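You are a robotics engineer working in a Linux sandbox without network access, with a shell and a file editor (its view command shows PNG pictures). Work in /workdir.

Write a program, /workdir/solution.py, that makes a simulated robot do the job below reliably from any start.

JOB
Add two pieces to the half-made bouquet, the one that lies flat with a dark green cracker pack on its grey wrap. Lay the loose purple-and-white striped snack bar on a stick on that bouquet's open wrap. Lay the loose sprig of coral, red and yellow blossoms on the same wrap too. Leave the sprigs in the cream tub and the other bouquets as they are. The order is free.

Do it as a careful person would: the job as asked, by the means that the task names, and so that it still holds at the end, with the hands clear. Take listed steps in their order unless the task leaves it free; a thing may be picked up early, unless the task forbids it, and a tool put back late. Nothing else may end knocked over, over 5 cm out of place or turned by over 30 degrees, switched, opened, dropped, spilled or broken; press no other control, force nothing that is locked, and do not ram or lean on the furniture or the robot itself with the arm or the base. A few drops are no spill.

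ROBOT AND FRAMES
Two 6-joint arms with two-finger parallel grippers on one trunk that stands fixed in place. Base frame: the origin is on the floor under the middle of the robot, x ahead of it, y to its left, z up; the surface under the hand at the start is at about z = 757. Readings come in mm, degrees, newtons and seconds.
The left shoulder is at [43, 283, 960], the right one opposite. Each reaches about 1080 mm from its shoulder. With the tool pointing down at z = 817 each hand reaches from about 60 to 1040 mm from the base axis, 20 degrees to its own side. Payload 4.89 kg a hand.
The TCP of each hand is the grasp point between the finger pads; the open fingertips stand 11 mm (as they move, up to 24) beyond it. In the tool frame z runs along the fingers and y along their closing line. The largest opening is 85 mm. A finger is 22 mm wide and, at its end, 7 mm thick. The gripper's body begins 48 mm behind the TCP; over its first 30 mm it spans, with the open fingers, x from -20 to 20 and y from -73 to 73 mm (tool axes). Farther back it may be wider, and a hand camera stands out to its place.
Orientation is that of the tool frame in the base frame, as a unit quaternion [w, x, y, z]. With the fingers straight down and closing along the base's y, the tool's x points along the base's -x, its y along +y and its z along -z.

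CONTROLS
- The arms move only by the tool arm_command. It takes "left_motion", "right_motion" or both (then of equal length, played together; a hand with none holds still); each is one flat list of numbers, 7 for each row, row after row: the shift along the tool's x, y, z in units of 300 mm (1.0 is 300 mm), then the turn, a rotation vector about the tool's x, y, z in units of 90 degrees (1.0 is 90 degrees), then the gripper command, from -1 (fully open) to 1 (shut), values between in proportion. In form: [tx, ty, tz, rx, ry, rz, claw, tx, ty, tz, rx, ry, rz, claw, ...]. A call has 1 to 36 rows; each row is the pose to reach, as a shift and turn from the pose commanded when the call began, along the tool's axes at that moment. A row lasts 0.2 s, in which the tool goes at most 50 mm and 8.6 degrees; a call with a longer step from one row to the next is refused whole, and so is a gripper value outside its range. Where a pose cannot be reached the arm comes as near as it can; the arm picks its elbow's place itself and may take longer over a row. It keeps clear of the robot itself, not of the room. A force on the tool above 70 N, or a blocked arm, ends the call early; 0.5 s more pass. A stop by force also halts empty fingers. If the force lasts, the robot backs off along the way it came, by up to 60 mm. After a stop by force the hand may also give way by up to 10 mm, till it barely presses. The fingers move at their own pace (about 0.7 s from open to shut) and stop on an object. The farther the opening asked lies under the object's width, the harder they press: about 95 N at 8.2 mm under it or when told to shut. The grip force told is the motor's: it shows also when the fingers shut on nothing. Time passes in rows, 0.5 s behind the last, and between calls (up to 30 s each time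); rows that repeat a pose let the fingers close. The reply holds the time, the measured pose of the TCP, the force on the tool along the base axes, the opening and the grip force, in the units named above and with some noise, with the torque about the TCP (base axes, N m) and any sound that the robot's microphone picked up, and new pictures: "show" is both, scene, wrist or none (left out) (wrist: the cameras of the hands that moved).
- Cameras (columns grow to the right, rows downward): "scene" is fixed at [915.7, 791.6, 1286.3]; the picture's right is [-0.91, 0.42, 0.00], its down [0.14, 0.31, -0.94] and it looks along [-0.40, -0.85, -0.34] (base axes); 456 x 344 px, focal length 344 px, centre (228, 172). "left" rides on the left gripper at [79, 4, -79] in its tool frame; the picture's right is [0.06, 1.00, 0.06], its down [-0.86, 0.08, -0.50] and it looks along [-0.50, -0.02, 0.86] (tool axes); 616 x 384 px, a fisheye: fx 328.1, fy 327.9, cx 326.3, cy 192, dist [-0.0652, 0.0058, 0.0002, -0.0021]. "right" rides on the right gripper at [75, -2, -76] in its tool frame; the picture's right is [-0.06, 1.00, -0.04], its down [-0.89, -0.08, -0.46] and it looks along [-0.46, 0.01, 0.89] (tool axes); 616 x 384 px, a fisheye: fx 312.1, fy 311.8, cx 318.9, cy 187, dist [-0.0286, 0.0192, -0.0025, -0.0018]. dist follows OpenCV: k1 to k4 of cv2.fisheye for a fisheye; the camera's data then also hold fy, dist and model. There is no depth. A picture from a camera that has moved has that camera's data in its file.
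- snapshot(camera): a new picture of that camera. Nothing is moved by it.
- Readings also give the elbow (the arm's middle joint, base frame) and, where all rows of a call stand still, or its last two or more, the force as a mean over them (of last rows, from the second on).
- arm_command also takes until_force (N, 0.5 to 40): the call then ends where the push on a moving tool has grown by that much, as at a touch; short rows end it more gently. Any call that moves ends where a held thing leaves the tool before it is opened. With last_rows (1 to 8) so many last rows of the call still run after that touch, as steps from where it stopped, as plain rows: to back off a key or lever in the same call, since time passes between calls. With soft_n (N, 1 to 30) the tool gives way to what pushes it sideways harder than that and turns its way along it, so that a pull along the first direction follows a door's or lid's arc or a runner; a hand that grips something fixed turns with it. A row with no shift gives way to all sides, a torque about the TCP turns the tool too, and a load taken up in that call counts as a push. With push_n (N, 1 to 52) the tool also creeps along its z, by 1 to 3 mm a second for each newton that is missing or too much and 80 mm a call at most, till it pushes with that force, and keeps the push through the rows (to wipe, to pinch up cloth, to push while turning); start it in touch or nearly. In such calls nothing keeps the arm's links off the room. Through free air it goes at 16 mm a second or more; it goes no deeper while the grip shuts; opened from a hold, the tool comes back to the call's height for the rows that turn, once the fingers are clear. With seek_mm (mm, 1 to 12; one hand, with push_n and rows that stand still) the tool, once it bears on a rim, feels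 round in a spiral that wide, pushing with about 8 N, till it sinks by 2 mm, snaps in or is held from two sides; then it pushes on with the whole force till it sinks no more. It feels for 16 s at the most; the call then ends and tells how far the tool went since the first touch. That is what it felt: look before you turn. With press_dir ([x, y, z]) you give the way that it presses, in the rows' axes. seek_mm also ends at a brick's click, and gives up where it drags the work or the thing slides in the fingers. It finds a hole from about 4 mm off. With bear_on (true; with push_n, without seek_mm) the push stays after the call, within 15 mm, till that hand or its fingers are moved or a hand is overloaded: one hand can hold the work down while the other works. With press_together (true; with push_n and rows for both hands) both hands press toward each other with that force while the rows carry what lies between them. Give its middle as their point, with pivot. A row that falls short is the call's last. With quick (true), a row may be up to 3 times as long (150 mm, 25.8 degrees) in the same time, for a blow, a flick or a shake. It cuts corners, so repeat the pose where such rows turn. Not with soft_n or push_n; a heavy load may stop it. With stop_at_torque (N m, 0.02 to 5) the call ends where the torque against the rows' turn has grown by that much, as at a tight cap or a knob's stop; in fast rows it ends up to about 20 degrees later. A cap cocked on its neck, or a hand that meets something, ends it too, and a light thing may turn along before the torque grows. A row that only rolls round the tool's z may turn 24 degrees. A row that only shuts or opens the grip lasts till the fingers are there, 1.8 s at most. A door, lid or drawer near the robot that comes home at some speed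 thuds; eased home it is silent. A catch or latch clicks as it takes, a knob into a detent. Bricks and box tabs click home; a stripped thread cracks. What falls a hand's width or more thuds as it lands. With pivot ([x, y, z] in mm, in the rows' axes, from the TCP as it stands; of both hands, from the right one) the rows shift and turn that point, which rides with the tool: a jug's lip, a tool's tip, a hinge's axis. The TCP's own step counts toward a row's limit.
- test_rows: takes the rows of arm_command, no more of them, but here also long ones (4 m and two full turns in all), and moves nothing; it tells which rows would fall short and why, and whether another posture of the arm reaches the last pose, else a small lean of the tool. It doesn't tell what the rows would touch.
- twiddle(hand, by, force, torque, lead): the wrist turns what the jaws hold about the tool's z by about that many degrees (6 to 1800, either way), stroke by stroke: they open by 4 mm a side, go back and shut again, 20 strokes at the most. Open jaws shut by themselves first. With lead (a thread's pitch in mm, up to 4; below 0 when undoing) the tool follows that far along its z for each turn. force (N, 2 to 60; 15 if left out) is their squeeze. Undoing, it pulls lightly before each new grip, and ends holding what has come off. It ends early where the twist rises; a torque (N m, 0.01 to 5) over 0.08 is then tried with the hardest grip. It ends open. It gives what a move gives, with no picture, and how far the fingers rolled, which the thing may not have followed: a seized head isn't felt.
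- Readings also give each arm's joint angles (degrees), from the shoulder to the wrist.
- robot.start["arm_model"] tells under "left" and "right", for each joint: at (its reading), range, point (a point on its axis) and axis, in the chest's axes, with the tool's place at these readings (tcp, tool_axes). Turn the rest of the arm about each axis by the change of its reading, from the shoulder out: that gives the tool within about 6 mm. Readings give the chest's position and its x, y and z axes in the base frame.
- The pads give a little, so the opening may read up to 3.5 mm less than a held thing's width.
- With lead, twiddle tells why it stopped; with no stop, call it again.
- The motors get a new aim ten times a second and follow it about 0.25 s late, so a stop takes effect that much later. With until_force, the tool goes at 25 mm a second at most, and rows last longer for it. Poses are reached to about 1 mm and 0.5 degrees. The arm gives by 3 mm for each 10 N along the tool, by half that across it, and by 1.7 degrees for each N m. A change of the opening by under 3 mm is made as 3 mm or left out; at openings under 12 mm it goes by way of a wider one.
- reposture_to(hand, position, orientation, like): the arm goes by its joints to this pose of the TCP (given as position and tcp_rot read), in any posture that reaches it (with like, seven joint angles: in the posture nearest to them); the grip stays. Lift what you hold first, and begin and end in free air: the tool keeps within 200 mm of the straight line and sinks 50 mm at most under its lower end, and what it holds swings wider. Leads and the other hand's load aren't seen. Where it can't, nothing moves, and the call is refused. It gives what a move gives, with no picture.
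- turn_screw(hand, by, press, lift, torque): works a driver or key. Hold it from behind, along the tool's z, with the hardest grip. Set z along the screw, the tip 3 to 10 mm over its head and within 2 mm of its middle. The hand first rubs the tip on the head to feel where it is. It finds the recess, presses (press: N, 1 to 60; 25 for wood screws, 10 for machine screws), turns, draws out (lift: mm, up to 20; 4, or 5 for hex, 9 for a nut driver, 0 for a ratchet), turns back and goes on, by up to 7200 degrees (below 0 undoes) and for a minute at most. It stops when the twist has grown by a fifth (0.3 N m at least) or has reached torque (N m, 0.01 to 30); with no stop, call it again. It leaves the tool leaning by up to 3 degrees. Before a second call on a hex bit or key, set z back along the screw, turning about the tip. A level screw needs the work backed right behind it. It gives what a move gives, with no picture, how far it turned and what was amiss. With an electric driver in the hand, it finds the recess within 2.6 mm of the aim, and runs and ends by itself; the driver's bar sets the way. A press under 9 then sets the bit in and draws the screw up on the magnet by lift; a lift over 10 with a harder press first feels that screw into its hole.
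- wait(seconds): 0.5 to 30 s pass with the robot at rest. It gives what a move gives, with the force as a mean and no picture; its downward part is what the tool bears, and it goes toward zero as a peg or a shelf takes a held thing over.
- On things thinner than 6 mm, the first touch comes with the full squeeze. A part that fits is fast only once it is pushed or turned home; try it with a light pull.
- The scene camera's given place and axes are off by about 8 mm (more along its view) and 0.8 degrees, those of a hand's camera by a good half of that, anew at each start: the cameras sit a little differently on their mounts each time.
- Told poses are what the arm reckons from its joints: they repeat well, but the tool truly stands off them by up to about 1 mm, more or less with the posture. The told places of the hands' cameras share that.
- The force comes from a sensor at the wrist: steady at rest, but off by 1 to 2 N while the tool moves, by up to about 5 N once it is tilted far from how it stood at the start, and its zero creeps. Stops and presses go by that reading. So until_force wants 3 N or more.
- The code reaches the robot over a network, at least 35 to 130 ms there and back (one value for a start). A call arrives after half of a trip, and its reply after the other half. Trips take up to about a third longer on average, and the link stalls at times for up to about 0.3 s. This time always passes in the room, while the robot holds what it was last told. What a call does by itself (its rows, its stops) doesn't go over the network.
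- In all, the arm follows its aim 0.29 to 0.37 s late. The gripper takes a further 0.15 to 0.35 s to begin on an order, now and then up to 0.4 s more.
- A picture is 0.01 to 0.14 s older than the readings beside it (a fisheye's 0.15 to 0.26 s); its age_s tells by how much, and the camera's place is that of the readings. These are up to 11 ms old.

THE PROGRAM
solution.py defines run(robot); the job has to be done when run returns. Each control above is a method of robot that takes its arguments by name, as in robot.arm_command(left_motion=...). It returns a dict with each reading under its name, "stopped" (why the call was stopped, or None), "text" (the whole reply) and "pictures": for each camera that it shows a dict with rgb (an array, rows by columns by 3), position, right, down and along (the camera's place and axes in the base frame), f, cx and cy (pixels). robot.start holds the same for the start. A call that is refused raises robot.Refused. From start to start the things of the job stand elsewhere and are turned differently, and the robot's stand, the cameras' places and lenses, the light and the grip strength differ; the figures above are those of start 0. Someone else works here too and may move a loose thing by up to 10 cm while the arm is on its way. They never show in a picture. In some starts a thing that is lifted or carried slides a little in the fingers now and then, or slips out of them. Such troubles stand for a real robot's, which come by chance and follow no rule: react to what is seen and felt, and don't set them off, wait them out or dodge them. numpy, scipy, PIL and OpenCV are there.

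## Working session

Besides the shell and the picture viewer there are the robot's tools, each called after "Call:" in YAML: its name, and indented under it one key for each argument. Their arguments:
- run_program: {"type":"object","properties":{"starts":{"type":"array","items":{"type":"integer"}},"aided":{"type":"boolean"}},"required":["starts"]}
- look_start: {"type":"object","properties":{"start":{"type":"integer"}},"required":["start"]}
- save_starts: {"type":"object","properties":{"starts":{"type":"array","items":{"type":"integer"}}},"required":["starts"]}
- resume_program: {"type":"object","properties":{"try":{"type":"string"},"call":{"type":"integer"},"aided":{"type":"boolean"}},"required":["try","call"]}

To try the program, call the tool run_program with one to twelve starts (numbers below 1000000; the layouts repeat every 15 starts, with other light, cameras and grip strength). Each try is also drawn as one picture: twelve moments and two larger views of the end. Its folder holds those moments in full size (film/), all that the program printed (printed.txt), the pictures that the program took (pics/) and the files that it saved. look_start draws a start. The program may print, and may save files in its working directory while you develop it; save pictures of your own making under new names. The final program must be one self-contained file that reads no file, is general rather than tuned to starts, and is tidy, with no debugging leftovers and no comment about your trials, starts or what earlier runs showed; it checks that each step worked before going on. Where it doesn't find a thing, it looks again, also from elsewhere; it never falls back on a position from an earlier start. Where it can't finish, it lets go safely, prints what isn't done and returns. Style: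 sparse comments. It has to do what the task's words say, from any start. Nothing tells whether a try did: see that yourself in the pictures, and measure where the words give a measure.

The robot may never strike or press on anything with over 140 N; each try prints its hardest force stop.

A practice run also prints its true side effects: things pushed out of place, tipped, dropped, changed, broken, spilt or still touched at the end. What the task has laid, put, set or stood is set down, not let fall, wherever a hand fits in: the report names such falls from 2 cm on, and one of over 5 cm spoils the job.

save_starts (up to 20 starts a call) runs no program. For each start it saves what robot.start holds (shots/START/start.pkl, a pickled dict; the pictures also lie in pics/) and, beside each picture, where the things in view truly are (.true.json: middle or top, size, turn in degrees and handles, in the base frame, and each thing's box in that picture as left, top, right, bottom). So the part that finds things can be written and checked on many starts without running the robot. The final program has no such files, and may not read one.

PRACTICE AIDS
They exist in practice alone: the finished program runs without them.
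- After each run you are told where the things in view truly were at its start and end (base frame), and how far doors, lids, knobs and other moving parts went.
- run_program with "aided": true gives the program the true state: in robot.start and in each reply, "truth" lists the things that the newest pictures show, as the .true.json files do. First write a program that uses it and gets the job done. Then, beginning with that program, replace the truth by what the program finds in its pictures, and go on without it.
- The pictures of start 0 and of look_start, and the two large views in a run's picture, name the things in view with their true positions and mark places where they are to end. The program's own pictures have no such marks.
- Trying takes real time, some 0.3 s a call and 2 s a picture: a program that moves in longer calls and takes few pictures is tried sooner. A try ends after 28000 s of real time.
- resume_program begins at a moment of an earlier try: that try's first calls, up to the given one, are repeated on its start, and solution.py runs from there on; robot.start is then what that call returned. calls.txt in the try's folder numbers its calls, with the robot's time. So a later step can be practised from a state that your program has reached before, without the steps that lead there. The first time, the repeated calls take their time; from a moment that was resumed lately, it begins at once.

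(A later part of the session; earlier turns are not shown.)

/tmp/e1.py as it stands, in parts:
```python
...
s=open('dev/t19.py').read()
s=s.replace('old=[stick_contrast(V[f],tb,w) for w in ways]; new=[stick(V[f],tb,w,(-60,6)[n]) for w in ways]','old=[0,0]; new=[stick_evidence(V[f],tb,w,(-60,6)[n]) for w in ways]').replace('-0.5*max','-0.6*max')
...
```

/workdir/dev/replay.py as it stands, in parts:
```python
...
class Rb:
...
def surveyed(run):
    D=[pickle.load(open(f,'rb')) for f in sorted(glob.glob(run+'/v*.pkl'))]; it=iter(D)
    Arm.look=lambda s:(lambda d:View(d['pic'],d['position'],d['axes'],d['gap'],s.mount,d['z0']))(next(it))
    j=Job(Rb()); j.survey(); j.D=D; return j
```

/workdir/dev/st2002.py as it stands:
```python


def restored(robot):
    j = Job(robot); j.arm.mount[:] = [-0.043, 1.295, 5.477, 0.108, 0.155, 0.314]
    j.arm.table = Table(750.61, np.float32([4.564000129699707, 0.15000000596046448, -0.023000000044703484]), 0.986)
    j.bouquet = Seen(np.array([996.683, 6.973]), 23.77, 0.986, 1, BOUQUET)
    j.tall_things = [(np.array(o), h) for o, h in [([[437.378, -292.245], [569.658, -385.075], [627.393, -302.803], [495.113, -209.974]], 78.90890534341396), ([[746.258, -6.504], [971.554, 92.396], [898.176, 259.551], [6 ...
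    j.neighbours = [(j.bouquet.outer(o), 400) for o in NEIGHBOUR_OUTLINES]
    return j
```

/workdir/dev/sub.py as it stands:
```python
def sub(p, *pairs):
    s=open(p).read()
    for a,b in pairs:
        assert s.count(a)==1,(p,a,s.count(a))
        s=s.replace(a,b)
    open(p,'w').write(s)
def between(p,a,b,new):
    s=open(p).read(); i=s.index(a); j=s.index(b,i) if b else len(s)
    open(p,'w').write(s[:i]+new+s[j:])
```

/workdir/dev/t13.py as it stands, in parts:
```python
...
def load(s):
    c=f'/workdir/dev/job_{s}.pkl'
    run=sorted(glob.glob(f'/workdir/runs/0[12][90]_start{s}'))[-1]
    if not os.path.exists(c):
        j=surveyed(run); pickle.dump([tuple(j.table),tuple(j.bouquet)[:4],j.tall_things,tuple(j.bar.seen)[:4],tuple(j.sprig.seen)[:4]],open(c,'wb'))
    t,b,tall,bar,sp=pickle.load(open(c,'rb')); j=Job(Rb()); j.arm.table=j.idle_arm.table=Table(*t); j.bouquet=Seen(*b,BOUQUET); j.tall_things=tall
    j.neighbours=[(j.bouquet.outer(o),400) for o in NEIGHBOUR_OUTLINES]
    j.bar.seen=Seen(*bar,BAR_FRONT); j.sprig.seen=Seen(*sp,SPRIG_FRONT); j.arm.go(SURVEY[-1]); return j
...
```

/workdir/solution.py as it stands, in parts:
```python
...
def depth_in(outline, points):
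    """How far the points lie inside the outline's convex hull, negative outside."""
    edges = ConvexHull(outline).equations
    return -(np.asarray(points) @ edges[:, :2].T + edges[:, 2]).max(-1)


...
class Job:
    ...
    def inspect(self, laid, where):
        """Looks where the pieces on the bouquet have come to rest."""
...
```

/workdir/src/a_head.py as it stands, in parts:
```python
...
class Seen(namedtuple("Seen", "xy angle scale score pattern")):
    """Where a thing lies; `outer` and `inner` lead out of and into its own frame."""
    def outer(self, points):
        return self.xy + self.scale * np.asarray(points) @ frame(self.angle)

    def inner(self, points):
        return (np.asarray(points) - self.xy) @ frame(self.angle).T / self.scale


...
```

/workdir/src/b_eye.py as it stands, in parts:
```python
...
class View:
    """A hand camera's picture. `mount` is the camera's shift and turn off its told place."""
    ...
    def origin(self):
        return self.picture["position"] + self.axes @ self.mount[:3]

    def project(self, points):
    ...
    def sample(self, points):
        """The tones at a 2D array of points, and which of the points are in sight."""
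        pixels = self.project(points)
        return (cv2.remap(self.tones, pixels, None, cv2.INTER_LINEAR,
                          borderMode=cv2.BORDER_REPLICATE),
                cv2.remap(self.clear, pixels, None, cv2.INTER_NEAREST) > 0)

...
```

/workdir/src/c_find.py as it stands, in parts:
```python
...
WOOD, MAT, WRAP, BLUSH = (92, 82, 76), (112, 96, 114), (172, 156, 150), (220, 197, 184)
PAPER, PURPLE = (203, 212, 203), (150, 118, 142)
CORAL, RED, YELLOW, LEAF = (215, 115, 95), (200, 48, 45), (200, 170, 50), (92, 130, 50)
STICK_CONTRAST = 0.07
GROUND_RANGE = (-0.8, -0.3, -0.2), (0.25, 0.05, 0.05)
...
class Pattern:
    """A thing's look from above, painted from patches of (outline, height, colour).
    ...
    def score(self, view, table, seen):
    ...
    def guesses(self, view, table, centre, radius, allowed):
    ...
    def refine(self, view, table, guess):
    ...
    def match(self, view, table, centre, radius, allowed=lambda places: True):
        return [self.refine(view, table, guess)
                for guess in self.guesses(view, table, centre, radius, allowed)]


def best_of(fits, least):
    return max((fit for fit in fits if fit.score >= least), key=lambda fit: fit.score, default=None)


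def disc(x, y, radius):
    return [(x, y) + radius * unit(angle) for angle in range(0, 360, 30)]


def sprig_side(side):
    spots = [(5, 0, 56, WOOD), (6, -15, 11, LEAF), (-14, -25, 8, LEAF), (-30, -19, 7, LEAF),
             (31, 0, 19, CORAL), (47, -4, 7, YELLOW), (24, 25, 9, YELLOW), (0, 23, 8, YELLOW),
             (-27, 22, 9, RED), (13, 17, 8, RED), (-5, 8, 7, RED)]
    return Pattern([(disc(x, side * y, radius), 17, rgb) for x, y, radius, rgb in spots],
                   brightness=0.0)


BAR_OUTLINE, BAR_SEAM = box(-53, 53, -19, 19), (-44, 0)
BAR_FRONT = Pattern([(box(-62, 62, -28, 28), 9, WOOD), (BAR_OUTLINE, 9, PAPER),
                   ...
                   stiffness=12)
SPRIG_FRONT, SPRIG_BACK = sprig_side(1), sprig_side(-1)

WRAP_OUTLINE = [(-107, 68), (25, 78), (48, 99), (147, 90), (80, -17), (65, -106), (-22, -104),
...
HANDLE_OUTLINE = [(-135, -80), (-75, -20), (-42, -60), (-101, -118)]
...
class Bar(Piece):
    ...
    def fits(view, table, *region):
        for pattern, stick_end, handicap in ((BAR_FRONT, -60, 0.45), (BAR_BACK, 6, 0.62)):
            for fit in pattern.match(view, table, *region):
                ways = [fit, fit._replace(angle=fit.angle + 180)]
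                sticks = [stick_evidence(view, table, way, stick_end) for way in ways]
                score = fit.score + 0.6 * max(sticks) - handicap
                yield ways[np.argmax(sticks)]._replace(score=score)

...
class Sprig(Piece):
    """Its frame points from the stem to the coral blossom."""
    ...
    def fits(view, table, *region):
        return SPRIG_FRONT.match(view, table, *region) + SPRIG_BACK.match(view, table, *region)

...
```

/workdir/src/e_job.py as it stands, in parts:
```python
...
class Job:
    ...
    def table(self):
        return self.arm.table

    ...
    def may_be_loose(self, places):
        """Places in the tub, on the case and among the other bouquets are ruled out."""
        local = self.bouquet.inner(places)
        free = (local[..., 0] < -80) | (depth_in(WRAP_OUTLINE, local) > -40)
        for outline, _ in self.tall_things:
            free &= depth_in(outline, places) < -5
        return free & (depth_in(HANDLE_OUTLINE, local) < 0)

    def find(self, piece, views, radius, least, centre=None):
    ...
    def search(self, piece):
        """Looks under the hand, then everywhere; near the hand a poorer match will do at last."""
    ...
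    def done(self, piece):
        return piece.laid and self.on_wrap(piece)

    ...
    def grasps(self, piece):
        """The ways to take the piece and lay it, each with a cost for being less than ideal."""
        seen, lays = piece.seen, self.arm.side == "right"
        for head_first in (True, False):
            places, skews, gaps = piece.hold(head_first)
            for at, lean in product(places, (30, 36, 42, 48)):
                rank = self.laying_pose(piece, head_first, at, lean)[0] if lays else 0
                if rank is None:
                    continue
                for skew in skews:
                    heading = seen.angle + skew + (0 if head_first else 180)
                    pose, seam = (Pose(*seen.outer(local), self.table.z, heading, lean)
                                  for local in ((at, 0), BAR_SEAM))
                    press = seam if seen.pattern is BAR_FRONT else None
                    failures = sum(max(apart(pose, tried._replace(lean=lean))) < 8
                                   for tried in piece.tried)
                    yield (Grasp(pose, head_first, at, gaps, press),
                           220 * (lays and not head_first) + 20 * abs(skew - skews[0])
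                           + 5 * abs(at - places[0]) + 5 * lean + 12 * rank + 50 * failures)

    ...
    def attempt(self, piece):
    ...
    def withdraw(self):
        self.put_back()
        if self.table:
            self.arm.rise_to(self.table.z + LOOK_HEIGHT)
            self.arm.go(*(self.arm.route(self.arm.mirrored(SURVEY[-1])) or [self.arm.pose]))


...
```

Call:
resume_program:
  try: "031_start2002"
  call: 87
  aided: true

```text
start 2002: the program ran to its end; ended at 222 s after 78 calls; force stops 0; side effects: none; picture: runs/039_start2002/film.png
truly, at the start (base frame, mm): coconut bar on a stick middle [356.0, 330.0, 758.0], turned 155.0 degrees; half-made bouquet middle [996.0, 8.0, 773.0], turned -24.0 degrees; coral blossom sprig middle [382.0, 54.0, 765.0], turned 37.0 degrees; orange carrying handle middle [540.0, -288.0, 821.0], turned to -0.0 degrees (shut 0.0, open 95.0); craft case lid middle [534.0, -297.0, 810.0], turned to -0.0 degrees (shut 0.0, open 112.0); craft case middle [533.0, -298.0, 777.0], turned -35.0 degrees; orange clasp middle [502.0, -342.0, 794.0], turned to -0.0 degrees (shut 0.0, open 80.0); beige film offcut middle [658.0, -222.0, 751.0], its own corners [[648.0, -209.0, 751.0], [654.0, -239.0, 751.0], [668.0, -236.0, 751.0], [661.0, -206.0, 751.0]], 100% lying open; card trimming middle [667.0, -196.0, 752.0], turned 71.0 degrees; pink film offcut middle [664.0, -255.0, 751.0], its own corners [[657.0, -248.0, 751.0], [661.0, -265.0, 751.0], [671.0, -262.0, 751.0], [668.0, -245.0, 751.0]], 100% lying open; card trimming middle [686.0, -182.0, 753.0], turned 36.0 degrees; card trimming middle [697.0, -206.0, 753.0], turned -47.0 degrees; card trimming middle [690.0, -236.0, 753.0], turned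 0.0 degrees; green film offcut middle [699.0, -213.0, 751.0], its own corners [[679.0, -195.0, 752.0], [692.0, -238.0, 751.0], [719.0, -231.0, 753.0], [705.0, -187.0, 751.0]], 100% lying open; cream film offcut middle [666.0, -295.0, 751.0], its own corners [[656.0, -281.0, 751.0], [667.0, -312.0, 751.0], [676.0, -309.0, 751.0], [664.0, -278.0, 751.0]], 100% lying open; card trimming middle [683.0, -283.0, 753.0], turned -11.0 degrees
truly, at the end (base frame, mm): coconut bar on a stick middle [1038.0, 41.0, 774.0], turned 117.0 degrees; half-made bouquet middle [996.0, 8.0, 773.0], turned -24.0 degrees; coral blossom sprig middle [434.0, -32.0, 761.0], turned 7.0 degrees; lobed leaf sprig middle [834.0, 84.0, 800.0], turned 24.0 degrees; pink play banknote middle [832.0, -106.0, 751.0], its own corners [[748.0, -120.0, 751.0], [784.0, -177.0, 751.0], [917.0, -93.0, 751.0], [881.0, -35.0, 751.0]], 100% lying open; jasmine sprig middle [868.0, 104.0, 812.0], turned 24.0 degrees; short skewer middle [895.0, 7.0, 752.0], turned -138.0 degrees; cream flower tub middle [821.0, 129.0, 797.0], turned -66.0 degrees; long foliage bunch middle [832.0, 102.0, 772.0], turned -67.0 degrees; short skewer middle [927.0, -9.0, 752.0], turned -160.0 degrees; card trimming middle [686.0, -182.0, 753.0], turned 36.0 degrees; lilac blossom sprig middle [859.0, 154.0, 804.0], turned -56.0 degrees; card trimming middle [697.0, -206.0, 753.0], turned -47.0 degrees; white blossom sprig middle [812.0, 161.0, 790.0], turned 57.0 degrees; green film offcut middle [699.0, -213.0, 751.0], its own corners [[679.0, -195.0, 752.0], [692.0, -238.0, 751.0], [719.0, -231.0, 753.0], [705.0, -187.0, 751.0]], 100% lying open; card trimming middle [667.0, -196.0, 752.0], turned 71.0 degrees
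truly, parts that move: orange carrying handle turns from 0 (shut) to 95 (open) degrees: -0 at the start, -0 to -0 on the way, -0 at the end; craft case lid turns from 0 (shut) to 112 (open) degrees: -0 at the start, -0 to -0 on the way, -0 at the end; orange clasp turns from 0 (shut) to 80 (open) degrees: -0 at the start, -0 to -0 on the way, -0 at the end
rig(435 -31 a178 s0.77)B rig(435 -30 a178 s0.72)B aim(h190 l42 nat32) touch-0.0 rigN grip[t142 [403 -29 741 190  42] ] 85mm 0N => -
rig(435 -31 a179 s0.76)B rig(435 -30 a178 s0.73)B aim(h190 l42 nat32) touch0.1 rigN grip[t160 [403 -30 741 190  42] ] 85mm 0N => -
rig(435 -31 a179 s0.75)B rig(435 -30 a178 s0.73)B aim(h190 l42 nat32) touch-0.3 rigN grip[t179 [404 -30 741 190  41] ] 85mm 0N => -
rig(435 -30 a179 s0.75)B rig(435 -30 a178 s0.73)B aim(h190 l42 nat32) touch0.1 rigN grip[t197 [403 -29 741 190  42] ] 85mm 0N => -
rig(435 -31 a179 s0.73)B rig(435 -30 a178 s0.74)B aim(h190 l42 nat32) touch0.1 rigN grip[t216 [404 -29 741 191  41] ] 85mm 0N => -
```

```bash
cd /workdir && cat > dev/t22.py <<'EOF'
exec(open('/workdir/dev/replay.py').read())
exec(open('/workdir/dev/st2002.py').read())
j=restored(Rb())
fs=sorted(glob.glob('runs/039_start2002/v*.pkl'))[1:3]
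ims=[]
for f in fs:
    d=pickle.load(open(f,'rb')); v=View(d['pic'],d['position'],d['axes'],d['gap'],j.arm.mount,j.table.z)
    p=SPRIG_BACK; s=Seen(np.array([435.,-30]),178,j.table.scale,0,p)
    pts=np.column_stack([s.outer(p.points), j.table.z + j.table.scale * p.heights]); print(v.sample(pts[None])[1].mean(), v.origin[2]-j.table.z)
    for lim in (0.55,0.35):
        p.in_sight=lim; r=p.refine(v,j.table,s); print('  ',lim,round(p.score(v,j.table,s),2),np.round(r.xy),round(r.angle),round(r.scale,2),round(r.score,2),[(np.round(q.xy),round(q.angle),round(q.score,2)) for q in Sprig.fits(v,j.table,s.xy,25)])
    im=d['pic']['rgb'][...,::-1].copy(); im[v.clear==0]=im[v.clear==0]//2+(0,0,90)
    cv2.polylines(im,[np.int32(v.project(np.insert(s.outer(Sprig.outline),2,j.table.z+17,axis=1)))],True,(0,255,0)); ims.append(im)
cv2.imwrite('t.png',np.hstack(ims))
EOF
python3 dev/t22.py
```

```text
0.9639219015280136 245.58794247127355
   0.55 0.68 [435. -31.] 179 0.91 0.72 [(array([451., -29.]), 13, np.float64(0.48)), (array([421., -31.]), 15, np.float64(0.42)), (array([424., -10.]), 221, np.float64(0.42)), (array([435., -31.]), 179, np.float64(0.72))]
   0.35 0.68 [435. -31.] 179 0.91 0.72 [(array([451., -29.]), 13, np.float64(0.48)), (array([421., -31.]), 15, np.float64(0.42)), (array([424., -10.]), 221, np.float64(0.42)), (array([435., -31.]), 179, np.float64(0.72))]
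0.4371816638370119 122.08987273418495
   0.55 -1.0 [435. -30.] 178 0.99 -1.0 [(array([419., -30.]), 12, np.float64(-1.0)), (array([435., -30.]), 180, np.float64(-1.0))]
   0.35 0.5 [435. -31.] 173 0.9 0.56 [(array([419., -30.]), 12, np.float64(-1.0)), (array([435., -31.]), 174, np.float64(0.56))]
```

View /workdir/t.png

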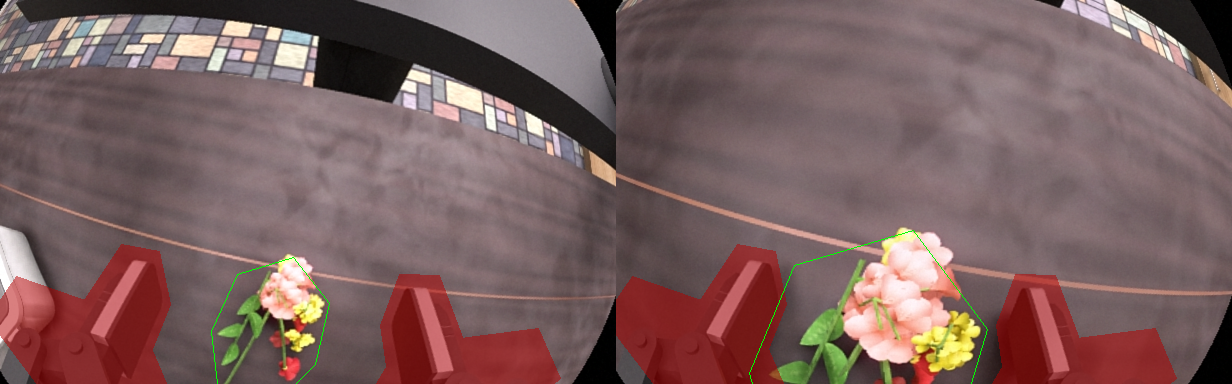

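```bash
cd /workdir && cat > dev/t23.py <<'EOF'
exec(open('/workdir/dev/replay.py').read())
exec(open('/workdir/dev/st2002.py').read())
j=restored(Rb()); ims=[]
fs=sorted(glob.glob('runs/031_start2002/v*search.pkl'))[1:14:3]+sorted(glob.glob('runs/039_start2002/v*.pkl'))[:1]
for f in fs[-4:]:
    d=pickle.load(open(f,'rb')); v=View(d['pic'],d['position'],d['axes'],d['gap'],j.arm.mount,j.table.z)
    s=best_of(SPRIG_BACK.match(v,j.table,np.array([430.,-20]),120),0.5)
    if not s: continue
    s=s._replace(scale=j.table.scale); x,y=np.meshgrid(np.arange(-70,70,.4),np.arange(70,-70,-.4))
    P=np.dstack([s.outer(np.dstack([x,y])),np.full(x.shape,j.table.z+17)])
    im=cv2.remap(d['pic']['rgb'],v.project(P),None,cv2.INTER_LINEAR); w=np.median(im[:40].reshape(-1,3),0)
    im=np.uint8(np.clip((im+12.)*(np.add(WOOD,12))/(w+12)-12,0,255)); print(s.score,w,[im[int((70-b)/.4)-8:int((70-b)/.4)+8,int((a+70)/.4)-8:int((a+70)/.4)+8].mean((0,1)).astype(int) for a,b in ((29,0),)]); im=im[...,::-1].copy()
    for a in range(-60,61,20):
        for b in range(-60,61,20): cv2.circle(im,(int((a+70)/.4),int((70-b)/.4)),2 if a==b==0 else 1,(255,255,0),-1)
    ims.append(im)
cv2.imwrite('t.png',np.hstack(ims))
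EOF
python3 dev/t23.py
```

```text
0.8080313456462441 [81. 68. 69.] [array([209, 140,  93])]
0.8061397499112424 [83. 69. 71.] [array([221, 159, 111])]
0.7676493958718468 [95. 79. 81.] [array([197, 149,  99])]
```

View /workdir/t.png

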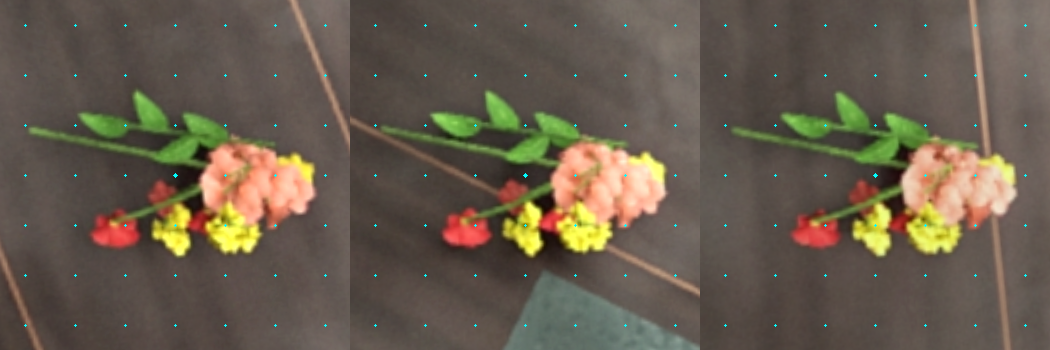

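```bash
cd /workdir && python3 - <<'EOF'
exec(open('dev/sub.py').read())
between('src/c_find.py','def sprig_side(side):','BAR_OUTLINE, BAR_SEAM','''def sprig_pattern(*spots):
    return Pattern([(disc(x, y, radius), 17, rgb) for x, y, radius, rgb in spots],
                   brightness=0.0, in_sight=0.33, stiffness=4)


''')
sub('src/c_find.py',('SPRIG_FRONT, SPRIG_BACK = sprig_side(1), sprig_side(-1)\n','''SPRIG_FRONT = sprig_pattern(
    (5, 0, 56, WOOD), (6, -15, 11, LEAF), (-14, -25, 8, LEAF), (-30, -19, 7, LEAF),
    (31, 0, 19, CORAL), (47, -4, 7, YELLOW), (24, 25, 9, YELLOW), (0, 23, 8, YELLOW),
    (-27, 22, 9, RED), (13, 17, 8, RED), (-5, 8, 7, RED))
SPRIG_BACK = sprig_pattern(
    (5, 0, 56, WOOD), (1, 11, 7, LEAF), (12, 18, 7, LEAF), (-10, 25, 7, LEAF), (-28, 19, 7, LEAF),
    (26, -2, 15, PEACH), (44, -7, 11, PEACH), (48, 3, 5, YELLOW), (23, -22, 10, YELLOW),
    (-1, -21, 8, YELLOW), (-24, -21, 8, RED), (-5, -7, 5, RED), (10, -18, 4, RED))
'''),
('''CORAL, RED, YELLOW, LEAF = (215, 115, 95), (200, 48, 45), (200, 170, 50), (92, 130, 50)
''','''CORAL, PEACH, RED, YELLOW = (215, 115, 95), (225, 140, 112), (200, 48, 45), (200, 170, 50)
'''),('PAPER, PURPLE = (203, 212, 203), (150, 118, 142)','PAPER, PURPLE, LEAF = (203, 212, 203), (150, 118, 142), (92, 130, 50)'))
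EOF
cat > dev/t24.py <<'EOF'
exec(open('/workdir/dev/replay.py').read())
for run in sys.argv[1:]:
    if run.startswith('039'):
        exec(open('/workdir/dev/st2002.py').read()); j=restored(Rb())
    else: j=surveyed('/workdir/runs/'+run)
    out=[];F=[]
    fs=sorted(glob.glob('/workdir/runs/'+run+'/v*.pkl')); f0=None
    for f in fs[:4 if run.startswith('039') else 20]:
        d=pickle.load(open(f,'rb')); f0=f0 or d['pic']['f']; tag=f.split('/')[-1][4:-4]
        if d['pic']['f']!=f0 or tag=='bring': continue
        v=View(d['pic'],d['position'],d['axes'],d['gap'],j.arm.mount,j.table.z); t=d['truth'].get('coral blossom sprig')
        tb=j.table._replace(z=j.table.z+14*(tag=='inspect'))
        fits=Sprig.fits(v,tb,v.origin[:2],380,j.may_be_loose)
        near=lambda q: t and np.linalg.norm(q.xy-t['centre'][:2])<45
        b=best_of(filter(near,fits),0); w=best_of([q for q in fits if not near(q)],-2)
        if b: out.append('%s%.2f%s/%d'%(tag[0],b.score,'B'*(b.pattern is SPRIG_BACK),np.linalg.norm(b.xy-t['centre'][:2])))
        if w: F.append((round(w.score,2),tag,*np.int32(j.bouquet.inner(w.xy)).tolist()))
    print(run,*out,'| false',*['%.2f %s %d %d'%x for x in sorted(F)[-2:]],flush=True)
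EOF
python3 dev/t24.py 039_start2002 031_start2002 036_start3010 036_start3011 031_start2005 > /tmp/a.txt & python3 dev/t24.py 036_start3012 031_start2001 031_start2004 031_start2008; wait; cat /tmp/a.txt
```

```text
036_start3012 l0.92/4 l0.85/2 l0.88/3 a0.95/4 g0.88/4 i0.88/4 | false 0.42 inspect -58 -89 0.51 aim -539 67
031_start2001 l0.67/2 l0.66/3 l0.88/0 l0.77/1 a0.88/0 g0.83/0 i0.84/3 | false 0.39 grip -410 204 0.40 look_round -401 222
031_start2004 l0.88/4 l0.82/1 l0.85/3 a0.93/3 g0.88/3 i0.84/1 | false 0.40 look_round -576 133 0.50 look_round -596 150
031_start2008 l0.90/0 l0.83/3 l0.84/3 a0.86/1 g0.69/2 a0.91/1 g0.86/1 i0.82/3 | false 0.43 look_round -168 629 0.46 aim -332 345
039_start2002 s0.91B/2 a0.86B/2 g0.74B/2 s0.89B/2 | false
031_start2002 l0.84/6 l0.90/5 l0.88/6 l0.81/6 a0.92/5 g0.84/5 s0.92B/2 a0.94B/2 g0.87B/2 s0.94B/3 a0.94B/3 g0.88B/3 a0.94B/3 g0.88B/3 s0.94B/4 | false 0.46 search -440 119 0.70 inspect 191 94
036_start3010 l0.92/1 l0.84/5 l0.85/4 a0.81/6 g0.65/6 a0.93/2 g0.88/3 i0.85/4 | false 0.48 aim -577 278 0.53 look_round -578 280
036_start3011 l0.86/1 l0.90/1 l0.84/0 l0.78/2 a0.94/2 g0.84/1 i0.84/4 | false 0.48 aim -626 379 0.48 look_round -666 280
031_start2005 l0.92/2 l0.82/3 l0.84/2 g0.31/34 g0.55/18 a0.90/2 g0.87/3 i0.85/1 | false 0.48 inspect -70 -90 0.57 grip -649 301
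```

```bash
cd /workdir && python3 - <<'EOF'
exec(open('dev/sub.py').read())
sub('src/e_job.py',('50 * failures)','50 * failures ** 2)'),
('''        return free & (depth_in(HANDLE_OUTLINE, local) < 0)
''','''        return free & (local[..., 0] < 130) & (depth_in(HANDLE_OUTLINE, local) < 0)
'''))
sub('src/c_find.py',('''        return [self.refine(view, table, guess)
                for guess in self.guesses(view, table, centre, radius, allowed)]
''','''        fits = [self.refine(view, table, guess)
                for guess in self.guesses(view, table, centre, radius, allowed)]
        return [fit for fit in fits if allowed(fit.xy)]
'''))
EOF
awk 'length>100{print FILENAME": "FNR}' src/*.py
cat src/*.py dev/hook.py dev/st2002.py > solution.py; cat >> solution.py <<'EOF'
def run(robot):
    job = restored(robot); piece = job.sprig
    for _ in range(5):
        if not (piece.seen or job.search(piece)) or job.done(piece): break
        job.attempt(piece)
    job.withdraw()
EOF
```

```text
(no output)
```

Call:
resume_program:
  try: "031_start2002"
  call: 87
  aided: true

```text
start 2002: the program ran to its end; ended at 187 s after 45 calls; force stops 0; side effects: none; picture: runs/040_start2002/film.png
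truly, at the start (base frame, mm): coconut bar on a stick middle [356.0, 330.0, 758.0], turned 155.0 degrees; half-made bouquet middle [996.0, 8.0, 773.0], turned -24.0 degrees; coral blossom sprig middle [382.0, 54.0, 765.0], turned 37.0 degrees; orange carrying handle middle [540.0, -288.0, 821.0], turned to -0.0 degrees (shut 0.0, open 95.0); craft case lid middle [534.0, -297.0, 810.0], turned to -0.0 degrees (shut 0.0, open 112.0); craft case middle [533.0, -298.0, 777.0], turned -35.0 degrees; orange clasp middle [502.0, -342.0, 794.0], turned to -0.0 degrees (shut 0.0, open 80.0); beige film offcut middle [658.0, -222.0, 751.0], its own corners [[648.0, -209.0, 751.0], [654.0, -239.0, 751.0], [668.0, -236.0, 751.0], [661.0, -206.0, 751.0]], 100% lying open; card trimming middle [667.0, -196.0, 752.0], turned 71.0 degrees; pink film offcut middle [664.0, -255.0, 751.0], its own corners [[657.0, -248.0, 751.0], [661.0, -265.0, 751.0], [671.0, -262.0, 751.0], [668.0, -245.0, 751.0]], 100% lying open; card trimming middle [686.0, -182.0, 753.0], turned 36.0 degrees; card trimming middle [697.0, -206.0, 753.0], turned -47.0 degrees; card trimming middle [690.0, -236.0, 753.0], turned 0.0 degrees; green film offcut middle [699.0, -213.0, 751.0], its own corners [[679.0, -195.0, 752.0], [692.0, -238.0, 751.0], [719.0, -231.0, 753.0], [705.0, -187.0, 751.0]], 100% lying open; cream film offcut middle [666.0, -295.0, 751.0], its own corners [[656.0, -281.0, 751.0], [667.0, -312.0, 751.0], [676.0, -309.0, 751.0], [664.0, -278.0, 751.0]], 100% lying open; card trimming middle [683.0, -283.0, 753.0], turned -11.0 degrees
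truly, at the end (base frame, mm): coconut bar on a stick middle [1034.0, 48.0, 773.0], turned 119.0 degrees; half-made bouquet middle [996.0, 8.0, 773.0], turned -24.0 degrees; coral blossom sprig middle [1009.0, -27.0, 770.0], turned -138.0 degrees; lobed leaf sprig middle [834.0, 84.0, 800.0], turned 24.0 degrees; pink play banknote middle [832.0, -106.0, 751.0], its own corners [[748.0, -120.0, 751.0], [784.0, -177.0, 751.0], [917.0, -93.0, 751.0], [881.0, -35.0, 751.0]], 100% lying open; jasmine sprig middle [868.0, 104.0, 812.0], turned 24.0 degrees; short skewer middle [895.0, 7.0, 752.0], turned -138.0 degrees; cream flower tub middle [821.0, 129.0, 797.0], turned -66.0 degrees; long foliage bunch middle [832.0, 102.0, 772.0], turned -67.0 degrees; short skewer middle [927.0, -9.0, 752.0], turned -160.0 degrees; card trimming middle [686.0, -182.0, 753.0], turned 36.0 degrees; lilac blossom sprig middle [859.0, 154.0, 804.0], turned -56.0 degrees; white blossom sprig middle [812.0, 161.0, 790.0], turned 57.0 degrees; card trimming middle [697.0, -206.0, 753.0], turned -47.0 degrees; green film offcut middle [699.0, -213.0, 751.0], its own corners [[679.0, -195.0, 752.0], [692.0, -238.0, 751.0], [719.0, -231.0, 753.0], [705.0, -187.0, 751.0]], 100% lying open; card trimming middle [667.0, -196.0, 752.0], turned 71.0 degrees
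truly, parts that move: orange carrying handle turns from 0 (shut) to 95 (open) degrees: -0 at the start, -0 to -0 on the way, -0 at the end; craft case lid turns from 0 (shut) to 112 (open) degrees: -0 at the start, -0 to -0 on the way, -0 at the end; orange clasp turns from 0 (shut) to 80 (open) degrees: -0 at the start, -0 to -0 on the way, -0 at the end
rig(436 -30 a179 s0.91)B rig(435 -30 a178 s0.86)B aim(h190 l42 nat32) touch-0.1 rig(434 -29 a175 s0.74)B grip 29mm 27N bq(995 7 a22 s0.70) bring 29mm 26N downF39 downT20 rig(1008 -28 a32 s0.87)B bq(996 6 a24 s0.66) => [ -4 -37]
```

```bash
cd /workdir && python3 - <<'EOF'
import pickle,glob,numpy as np,cv2
ims=[]
for r in ('040_start2002','036_start3010','036_start2002'):
    f=sorted(glob.glob(f'runs/{r}/v*inspect.pkl'))[-1]; ims.append(cv2.resize(pickle.load(open(f,'rb'))['pic']['rgb'][120:384,170:450,::-1],None,fx=1.5,fy=1.5))
cv2.imwrite('t.png',np.hstack(ims))
EOF
cat src/*.py dev/hook.py > solution.py
```

```text
(no output)
```

View /workdir/t.png

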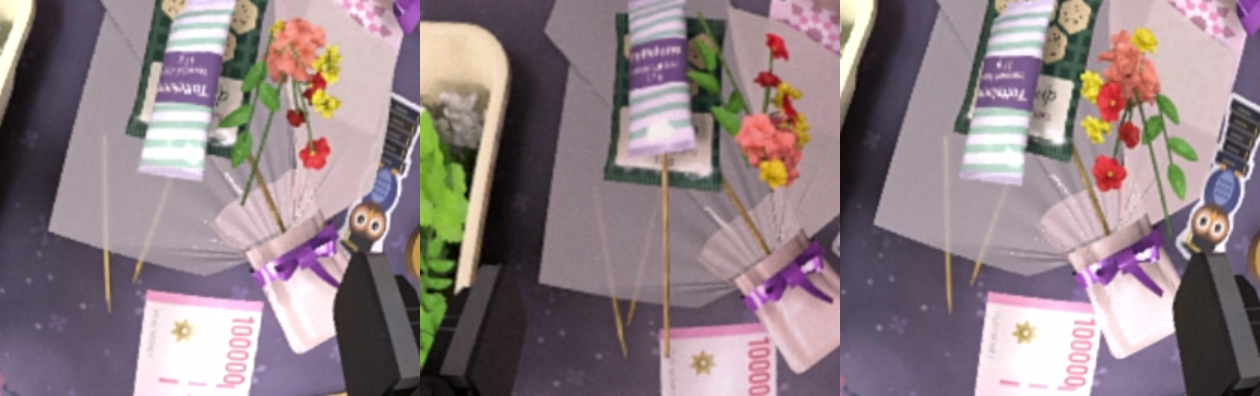

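Call:
run_program:
  starts: [4000,4003,4004,4005,4006,4007,4008,4009,4010,4011,4012,4014]

```text
start 4000: the program ran to its end; ended at 217 s after 146 calls; force stops 0; side effects: none; picture: runs/041_start4000/film.png
truly, at the start (base frame, mm): coconut bar on a stick middle [309.0, 91.0, 765.0], turned 75.0 degrees; half-made bouquet middle [972.0, -142.0, 781.0], turned -31.0 degrees; coral blossom sprig middle [314.0, -90.0, 772.0], turned -169.0 degrees; card trimming middle [616.0, -306.0, 759.0], turned 64.0 degrees; card trimming middle [636.0, -295.0, 760.0], turned 29.0 degrees; orange carrying handle middle [506.0, -427.0, 827.0], turned to -0.0 degrees (shut 0.0, open 95.0); beige film offcut middle [603.0, -332.0, 757.0], its own corners [[594.0, -317.0, 757.0], [597.0, -348.0, 757.0], [611.0, -347.0, 757.0], [608.0, -316.0, 757.0]], 100% lying open; card trimming middle [644.0, -320.0, 760.0], turned -53.0 degrees; card trimming middle [630.0, -334.0, 759.0], turned -22.0 degrees; green film offcut middle [645.0, -328.0, 758.0], its own corners [[627.0, -307.0, 758.0], [636.0, -352.0, 757.0], [663.0, -348.0, 762.0], [655.0, -302.0, 757.0]], 100% lying open; card trimming middle [634.0, -348.0, 760.0], turned -23.0 degrees; craft case lid middle [495.0, -429.0, 816.0], turned to -0.0 degrees (shut 0.0, open 112.0); pink film offcut middle [605.0, -366.0, 757.0], its own corners [[599.0, -358.0, 757.0], [600.0, -375.0, 757.0], [612.0, -374.0, 757.0], [610.0, -357.0, 757.0]], 100% lying open; card trimming middle [619.0, -370.0, 760.0], turned -25.0 degrees; card trimming middle [644.0, -388.0, 761.0], turned -3.0 degrees; card trimming middle [621.0, -396.0, 760.0], turned -18.0 degrees
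truly, at the end (base frame, mm): coconut bar on a stick middle [948.0, -134.0, 785.0], turned -67.0 degrees; half-made bouquet middle [980.0, -144.0, 780.0], turned -35.0 degrees; coral blossom sprig middle [993.0, -189.0, 783.0], turned 2.0 degrees; lobed leaf sprig middle [823.0, -52.0, 821.0], turned -9.0 degrees; jasmine sprig middle [855.0, -29.0, 819.0], turned 16.0 degrees; cream flower tub middle [811.0, 2.0, 805.0], turned -74.0 degrees; lilac blossom sprig middle [853.0, 22.0, 812.0], turned -62.0 degrees; white blossom sprig middle [806.0, 35.0, 797.0], turned 50.0 degrees; long foliage bunch middle [819.0, -27.0, 779.0], turned -74.0 degrees; short foliage bunch middle [837.0, 44.0, 774.0], turned -74.0 degrees; short skewer middle [870.0, -129.0, 759.0], turned -146.0 degrees; short skewer middle [898.0, -147.0, 759.0], turned -169.0 degrees; pink play banknote middle [787.0, -236.0, 758.0], its own corners [[700.0, -237.0, 757.0], [728.0, -300.0, 757.0], [874.0, -235.0, 757.0], [846.0, -172.0, 757.0]], 100% lying open; piece of cardboard middle [791.0, 199.0, 759.0], turned -90.0 degrees; coconut bar bouquet middle [1160.0, -141.0, 929.0], turned -89.0 degrees; small blue topper middle [1054.0, 1.0, 758.0], turned 13.0 degrees
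truly, parts that move: orange carrying handle turns from 0 (shut) to 95 (open) degrees: -0 at the start, -0 to -0 on the way, -0 at the end; craft case lid turns from 0 (shut) to 112 (open) degrees: -0 at the start, -0 to -0 on the way, -0 at the end; orange clasp turns from 0 (shut) to 80 (open) degrees: -0 at the start, -0 to -0 on the way, -0 at the end
bar(254 106 a163 s1.08) rig(313 -88 a23 s0.90) z757.7 S0.98 bq(972 -143 a18 s0.74) tall2
bar(255 106 a164 s0.97) aim(h164 l30 nat0) touch8.8 touch0.5 bar(256 106 a164 s0.71) grip 40mm 28N bring[t65 [ 900 -171  826   30   29] : the held thing left the tool] 33mm 0N => -
bar(886 -180 a40 s0.68) barN bar(887 -178 a38 s0.62) aim(h38 l30 nat0) touch17.1 touch14.6 bar(905 -148 a103 s0.37)B grip[t93 [ 887 -177  769   39   30] ] 60mm 0N => [-66  16]
barN bar(870 -167 a29 s0.56) bar(868 -170 a27 s0.82) aim(h27 l30 nat0) touch12.0 touch3.8 bar(867 -171 a26 s0.37) grip 40mm 28N bq(976 -144 a13 s0.84) bring 40mm 28N downF40 downF20 bar(1002 -116 a27 s0.95) bq(975 -145 a14 s0.80) => [34 21]
rig(313 -86 a22 s0.90) aim(h202 l30 rev8) touch0.6 rig(313 -85 a21 s0.87) grip 31mm 25N bq(975 -145 a13 s0.80) bring 31mm 26N downF40 downF16 bar(1001 -113 a22 s0.96) rig(992 -188 a-164 s0.85) bq(973 -141 a13 s0.77) => [  7 -51]

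start 4003: the program ran to its end; ended at 170 s after 101 calls; force stops 0; side effects: none; picture: runs/041_start4003/film.png
truly, at the start (base frame, mm): coconut bar on a stick middle [424.0, 184.0, 738.0], turned -135.0 degrees; half-made bouquet middle [976.0, -67.0, 753.0], turned -31.0 degrees; coral blossom sprig middle [605.0, 218.0, 744.0], turned -91.0 degrees; card trimming middle [650.0, -213.0, 733.0], turned 28.0 degrees; card trimming middle [630.0, -224.0, 732.0], turned 64.0 degrees; card trimming middle [658.0, -237.0, 733.0], turned -54.0 degrees; green film offcut middle [659.0, -244.0, 731.0], its own corners [[642.0, -224.0, 731.0], [649.0, -268.0, 730.0], [676.0, -265.0, 731.0], [670.0, -220.0, 731.0]], 100% lying open; card trimming middle [644.0, -250.0, 732.0], turned -23.0 degrees; beige film offcut middle [618.0, -248.0, 730.0], its own corners [[609.0, -234.0, 730.0], [612.0, -264.0, 730.0], [626.0, -263.0, 730.0], [623.0, -233.0, 730.0]], 100% lying open; card trimming middle [648.0, -266.0, 733.0], turned -8.0 degrees; orange carrying handle middle [504.0, -308.0, 799.0], turned to -0.0 degrees (shut 0.0, open 95.0); pink film offcut middle [620.0, -281.0, 730.0], its own corners [[613.0, -273.0, 730.0], [615.0, -290.0, 730.0], [626.0, -289.0, 730.0], [624.0, -272.0, 730.0]], 100% lying open; card trimming middle [633.0, -286.0, 733.0], turned -25.0 degrees; cream film offcut middle [624.0, -295.0, 734.0], its own corners [[626.0, -284.0, 736.0], [615.0, -296.0, 739.0], [614.0, -298.0, 730.0], [620.0, -288.0, 731.0]], 86% lying open; craft case lid middle [496.0, -303.0, 788.0], turned to -0.0 degrees (shut 0.0, open 112.0); card trimming middle [657.0, -303.0, 734.0], turned -4.0 degrees
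truly, at the end (base frame, mm): coconut bar on a stick middle [948.0, -59.0, 758.0], turned -70.0 degrees; half-made bouquet middle [976.0, -67.0, 753.0], turned -32.0 degrees; coral blossom sprig middle [984.0, -116.0, 760.0], turned -159.0 degrees; lobed leaf sprig middle [831.0, 20.0, 792.0], turned -14.0 degrees; jasmine sprig middle [863.0, 43.0, 790.0], turned 15.0 degrees; cream flower tub middle [821.0, 74.0, 776.0], turned -74.0 degrees; long foliage bunch middle [829.0, 45.0, 751.0], turned -74.0 degrees; lilac blossom sprig middle [861.0, 93.0, 783.0], turned -63.0 degrees; white blossom sprig middle [816.0, 105.0, 769.0], turned 50.0 degrees; short skewer middle [878.0, -55.0, 732.0], turned -146.0 degrees; pink play banknote middle [803.0, -157.0, 731.0], its own corners [[718.0, -160.0, 730.0], [747.0, -220.0, 730.0], [887.0, -155.0, 730.0], [858.0, -95.0, 730.0]], 100% lying open; short skewer middle [905.0, -73.0, 732.0], turned -168.0 degrees; short foliage bunch middle [847.0, 114.0, 746.0], turned -74.0 degrees; card trimming middle [650.0, -213.0, 733.0], turned 28.0 degrees; jasmine wafer bouquet middle [1085.0, -231.0, 878.0], turned -114.0 degrees; card trimming middle [658.0, -237.0, 733.0], turned -54.0 degrees
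truly, parts that move: orange carrying handle turns from 0 (shut) to 95 (open) degrees: -0 at the start, -0 to -0 on the way, -0 at the end; craft case lid turns from 0 (shut) to 112 (open) degrees: -0 at the start, -0 to -0 on the way, -0 at the end; orange clasp turns from 0 (shut) to 80 (open) degrees: -0 at the start, -0 to -0 on the way, -0 at the end
bar(462 145 a-44 s1.10) rig(604 217 a99 s0.90) z730.8 S0.96 bq(976 -67 a16 s0.81) tall2
bar(462 145 a-44 s0.88) aim(h315 l30 nat0) touch7.2 touch-0.8 bar(461 146 a-44 s0.41) grip 38mm 22N bq(976 -65 a16 s0.79) bring 38mm 22N downF41 downF19 bar(999 -42 a29 s0.92) bq(975 -67 a17 s0.72) => [32 17]
rig(605 217 a100 s0.89) aim(h100 l30 nat8) touch-0.7 rig(604 218 a99 s0.78) grip 32mm 33N bq(975 -65 a16 s0.69) bring 32mm 34N downF27 downF15 bar(1001 -39 a18 s0.95) rig(984 -111 a35 s0.80) bq(974 -67 a16 s0.70) => [ -3 -47]

start 4004: the program ran to its end; ended at 237 s after 147 calls; force stops 0; side effects: none; picture: runs/041_start4004/film.png
truly, at the start (base frame, mm): coconut bar on a stick middle [302.0, 240.0, 679.0], turned -96.0 degrees; half-made bouquet middle [847.0, -139.0, 692.0], turned -33.0 degrees; coral blossom sprig middle [316.0, -260.0, 684.0], turned -33.0 degrees; orange carrying handle middle [431.0, -387.0, 734.0], turned to -0.0 degrees (shut 0.0, open 95.0); craft case lid middle [423.0, -385.0, 724.0], turned to -0.0 degrees (shut 0.0, open 112.0); card trimming middle [550.0, -415.0, 674.0], turned 19.0 degrees; dark grey film offcut middle [538.0, -412.0, 673.0], its own corners [[525.0, -394.0, 673.0], [531.0, -433.0, 672.0], [552.0, -429.0, 672.0], [546.0, -391.0, 675.0]], 100% lying open; card trimming middle [531.0, -372.0, 674.0], turned 52.0 degrees; card trimming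 middle [520.0, -370.0, 674.0], turned 74.0 degrees; card trimming middle [546.0, -344.0, 675.0], turned -79.0 degrees; card trimming middle [547.0, -343.0, 675.0], turned -6.0 degrees; grey film offcut middle [547.0, -349.0, 672.0], its own corners [[531.0, -326.0, 672.0], [535.0, -375.0, 672.0], [562.0, -373.0, 673.0], [558.0, -323.0, 672.0]], 100% lying open; card trimming middle [526.0, -349.0, 674.0], turned -20.0 degrees; bamboo skewer middle [614.0, -403.0, 673.0], turned -119.0 degrees; cream film offcut middle [509.0, -357.0, 672.0], its own corners [[503.0, -342.0, 672.0], [507.0, -372.0, 672.0], [515.0, -371.0, 672.0], [511.0, -341.0, 672.0]], 100% lying open; card trimming middle [525.0, -326.0, 674.0], turned -28.0 degrees
truly, at the end (base frame, mm): coconut bar on a stick middle [822.0, -132.0, 697.0], turned -68.0 degrees; half-made bouquet middle [845.0, -136.0, 692.0], turned -32.0 degrees; coral blossom sprig middle [863.0, -175.0, 697.0], turned -163.0 degrees; jasmine sprig middle [748.0, -34.0, 728.0], turned 12.0 degrees; lobed leaf sprig middle [710.0, -50.0, 721.0], turned -1.0 degrees; coconut bar bouquet middle [1013.0, -145.0, 824.0], turned -91.0 degrees; lilac blossom sprig middle [748.0, 12.0, 720.0], turned -66.0 degrees; cream flower tub middle [711.0, -4.0, 714.0], turned -76.0 degrees; white blossom sprig middle [707.0, 25.0, 707.0], turned 47.0 degrees; long foliage bunch middle [716.0, -31.0, 691.0], turned -76.0 degrees; jasmine wafer bouquet middle [941.0, -292.0, 807.0], turned -116.0 degrees; short foliage bunch middle [735.0, 32.0, 687.0], turned -76.0 degrees; short skewer middle [757.0, -124.0, 673.0], turned -148.0 degrees; short skewer middle [783.0, -143.0, 673.0], turned -169.0 degrees; fanned money bouquet middle [1089.0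, -149.0, 866.0], turned -96.0 degrees; small money bouquet middle [1094.0, 33.0, 821.0], turned -103.0 degrees
truly, parts that move: orange carrying handle turns from 0 (shut) to 95 (open) degrees: -0 at the start, -0 to -0 on the way, -0 at the end; craft case lid turns from 0 (shut) to 112 (open) degrees: -0 at the start, -0 to -0 on the way, -0 at the end; orange clasp turns from 0 (shut) to 80 (open) degrees: -0 at the start, -0 to -0 on the way, -0 at the end
bar(350 234 a-5 s1.11) rig(315 -257 a158 s0.93) z673.3 S0.88 bq(846 -138 a14 s0.79) tall2
bar(350 234 a-6 s1.10) aim(h173 l30 rev0) touch6.9 touch-1.1 bar(351 234 a-5 s0.97) grip 35mm 45N bring[t69 [ 691 -186  744   25   30] : the held thing left the tool] 32mm 0N => -
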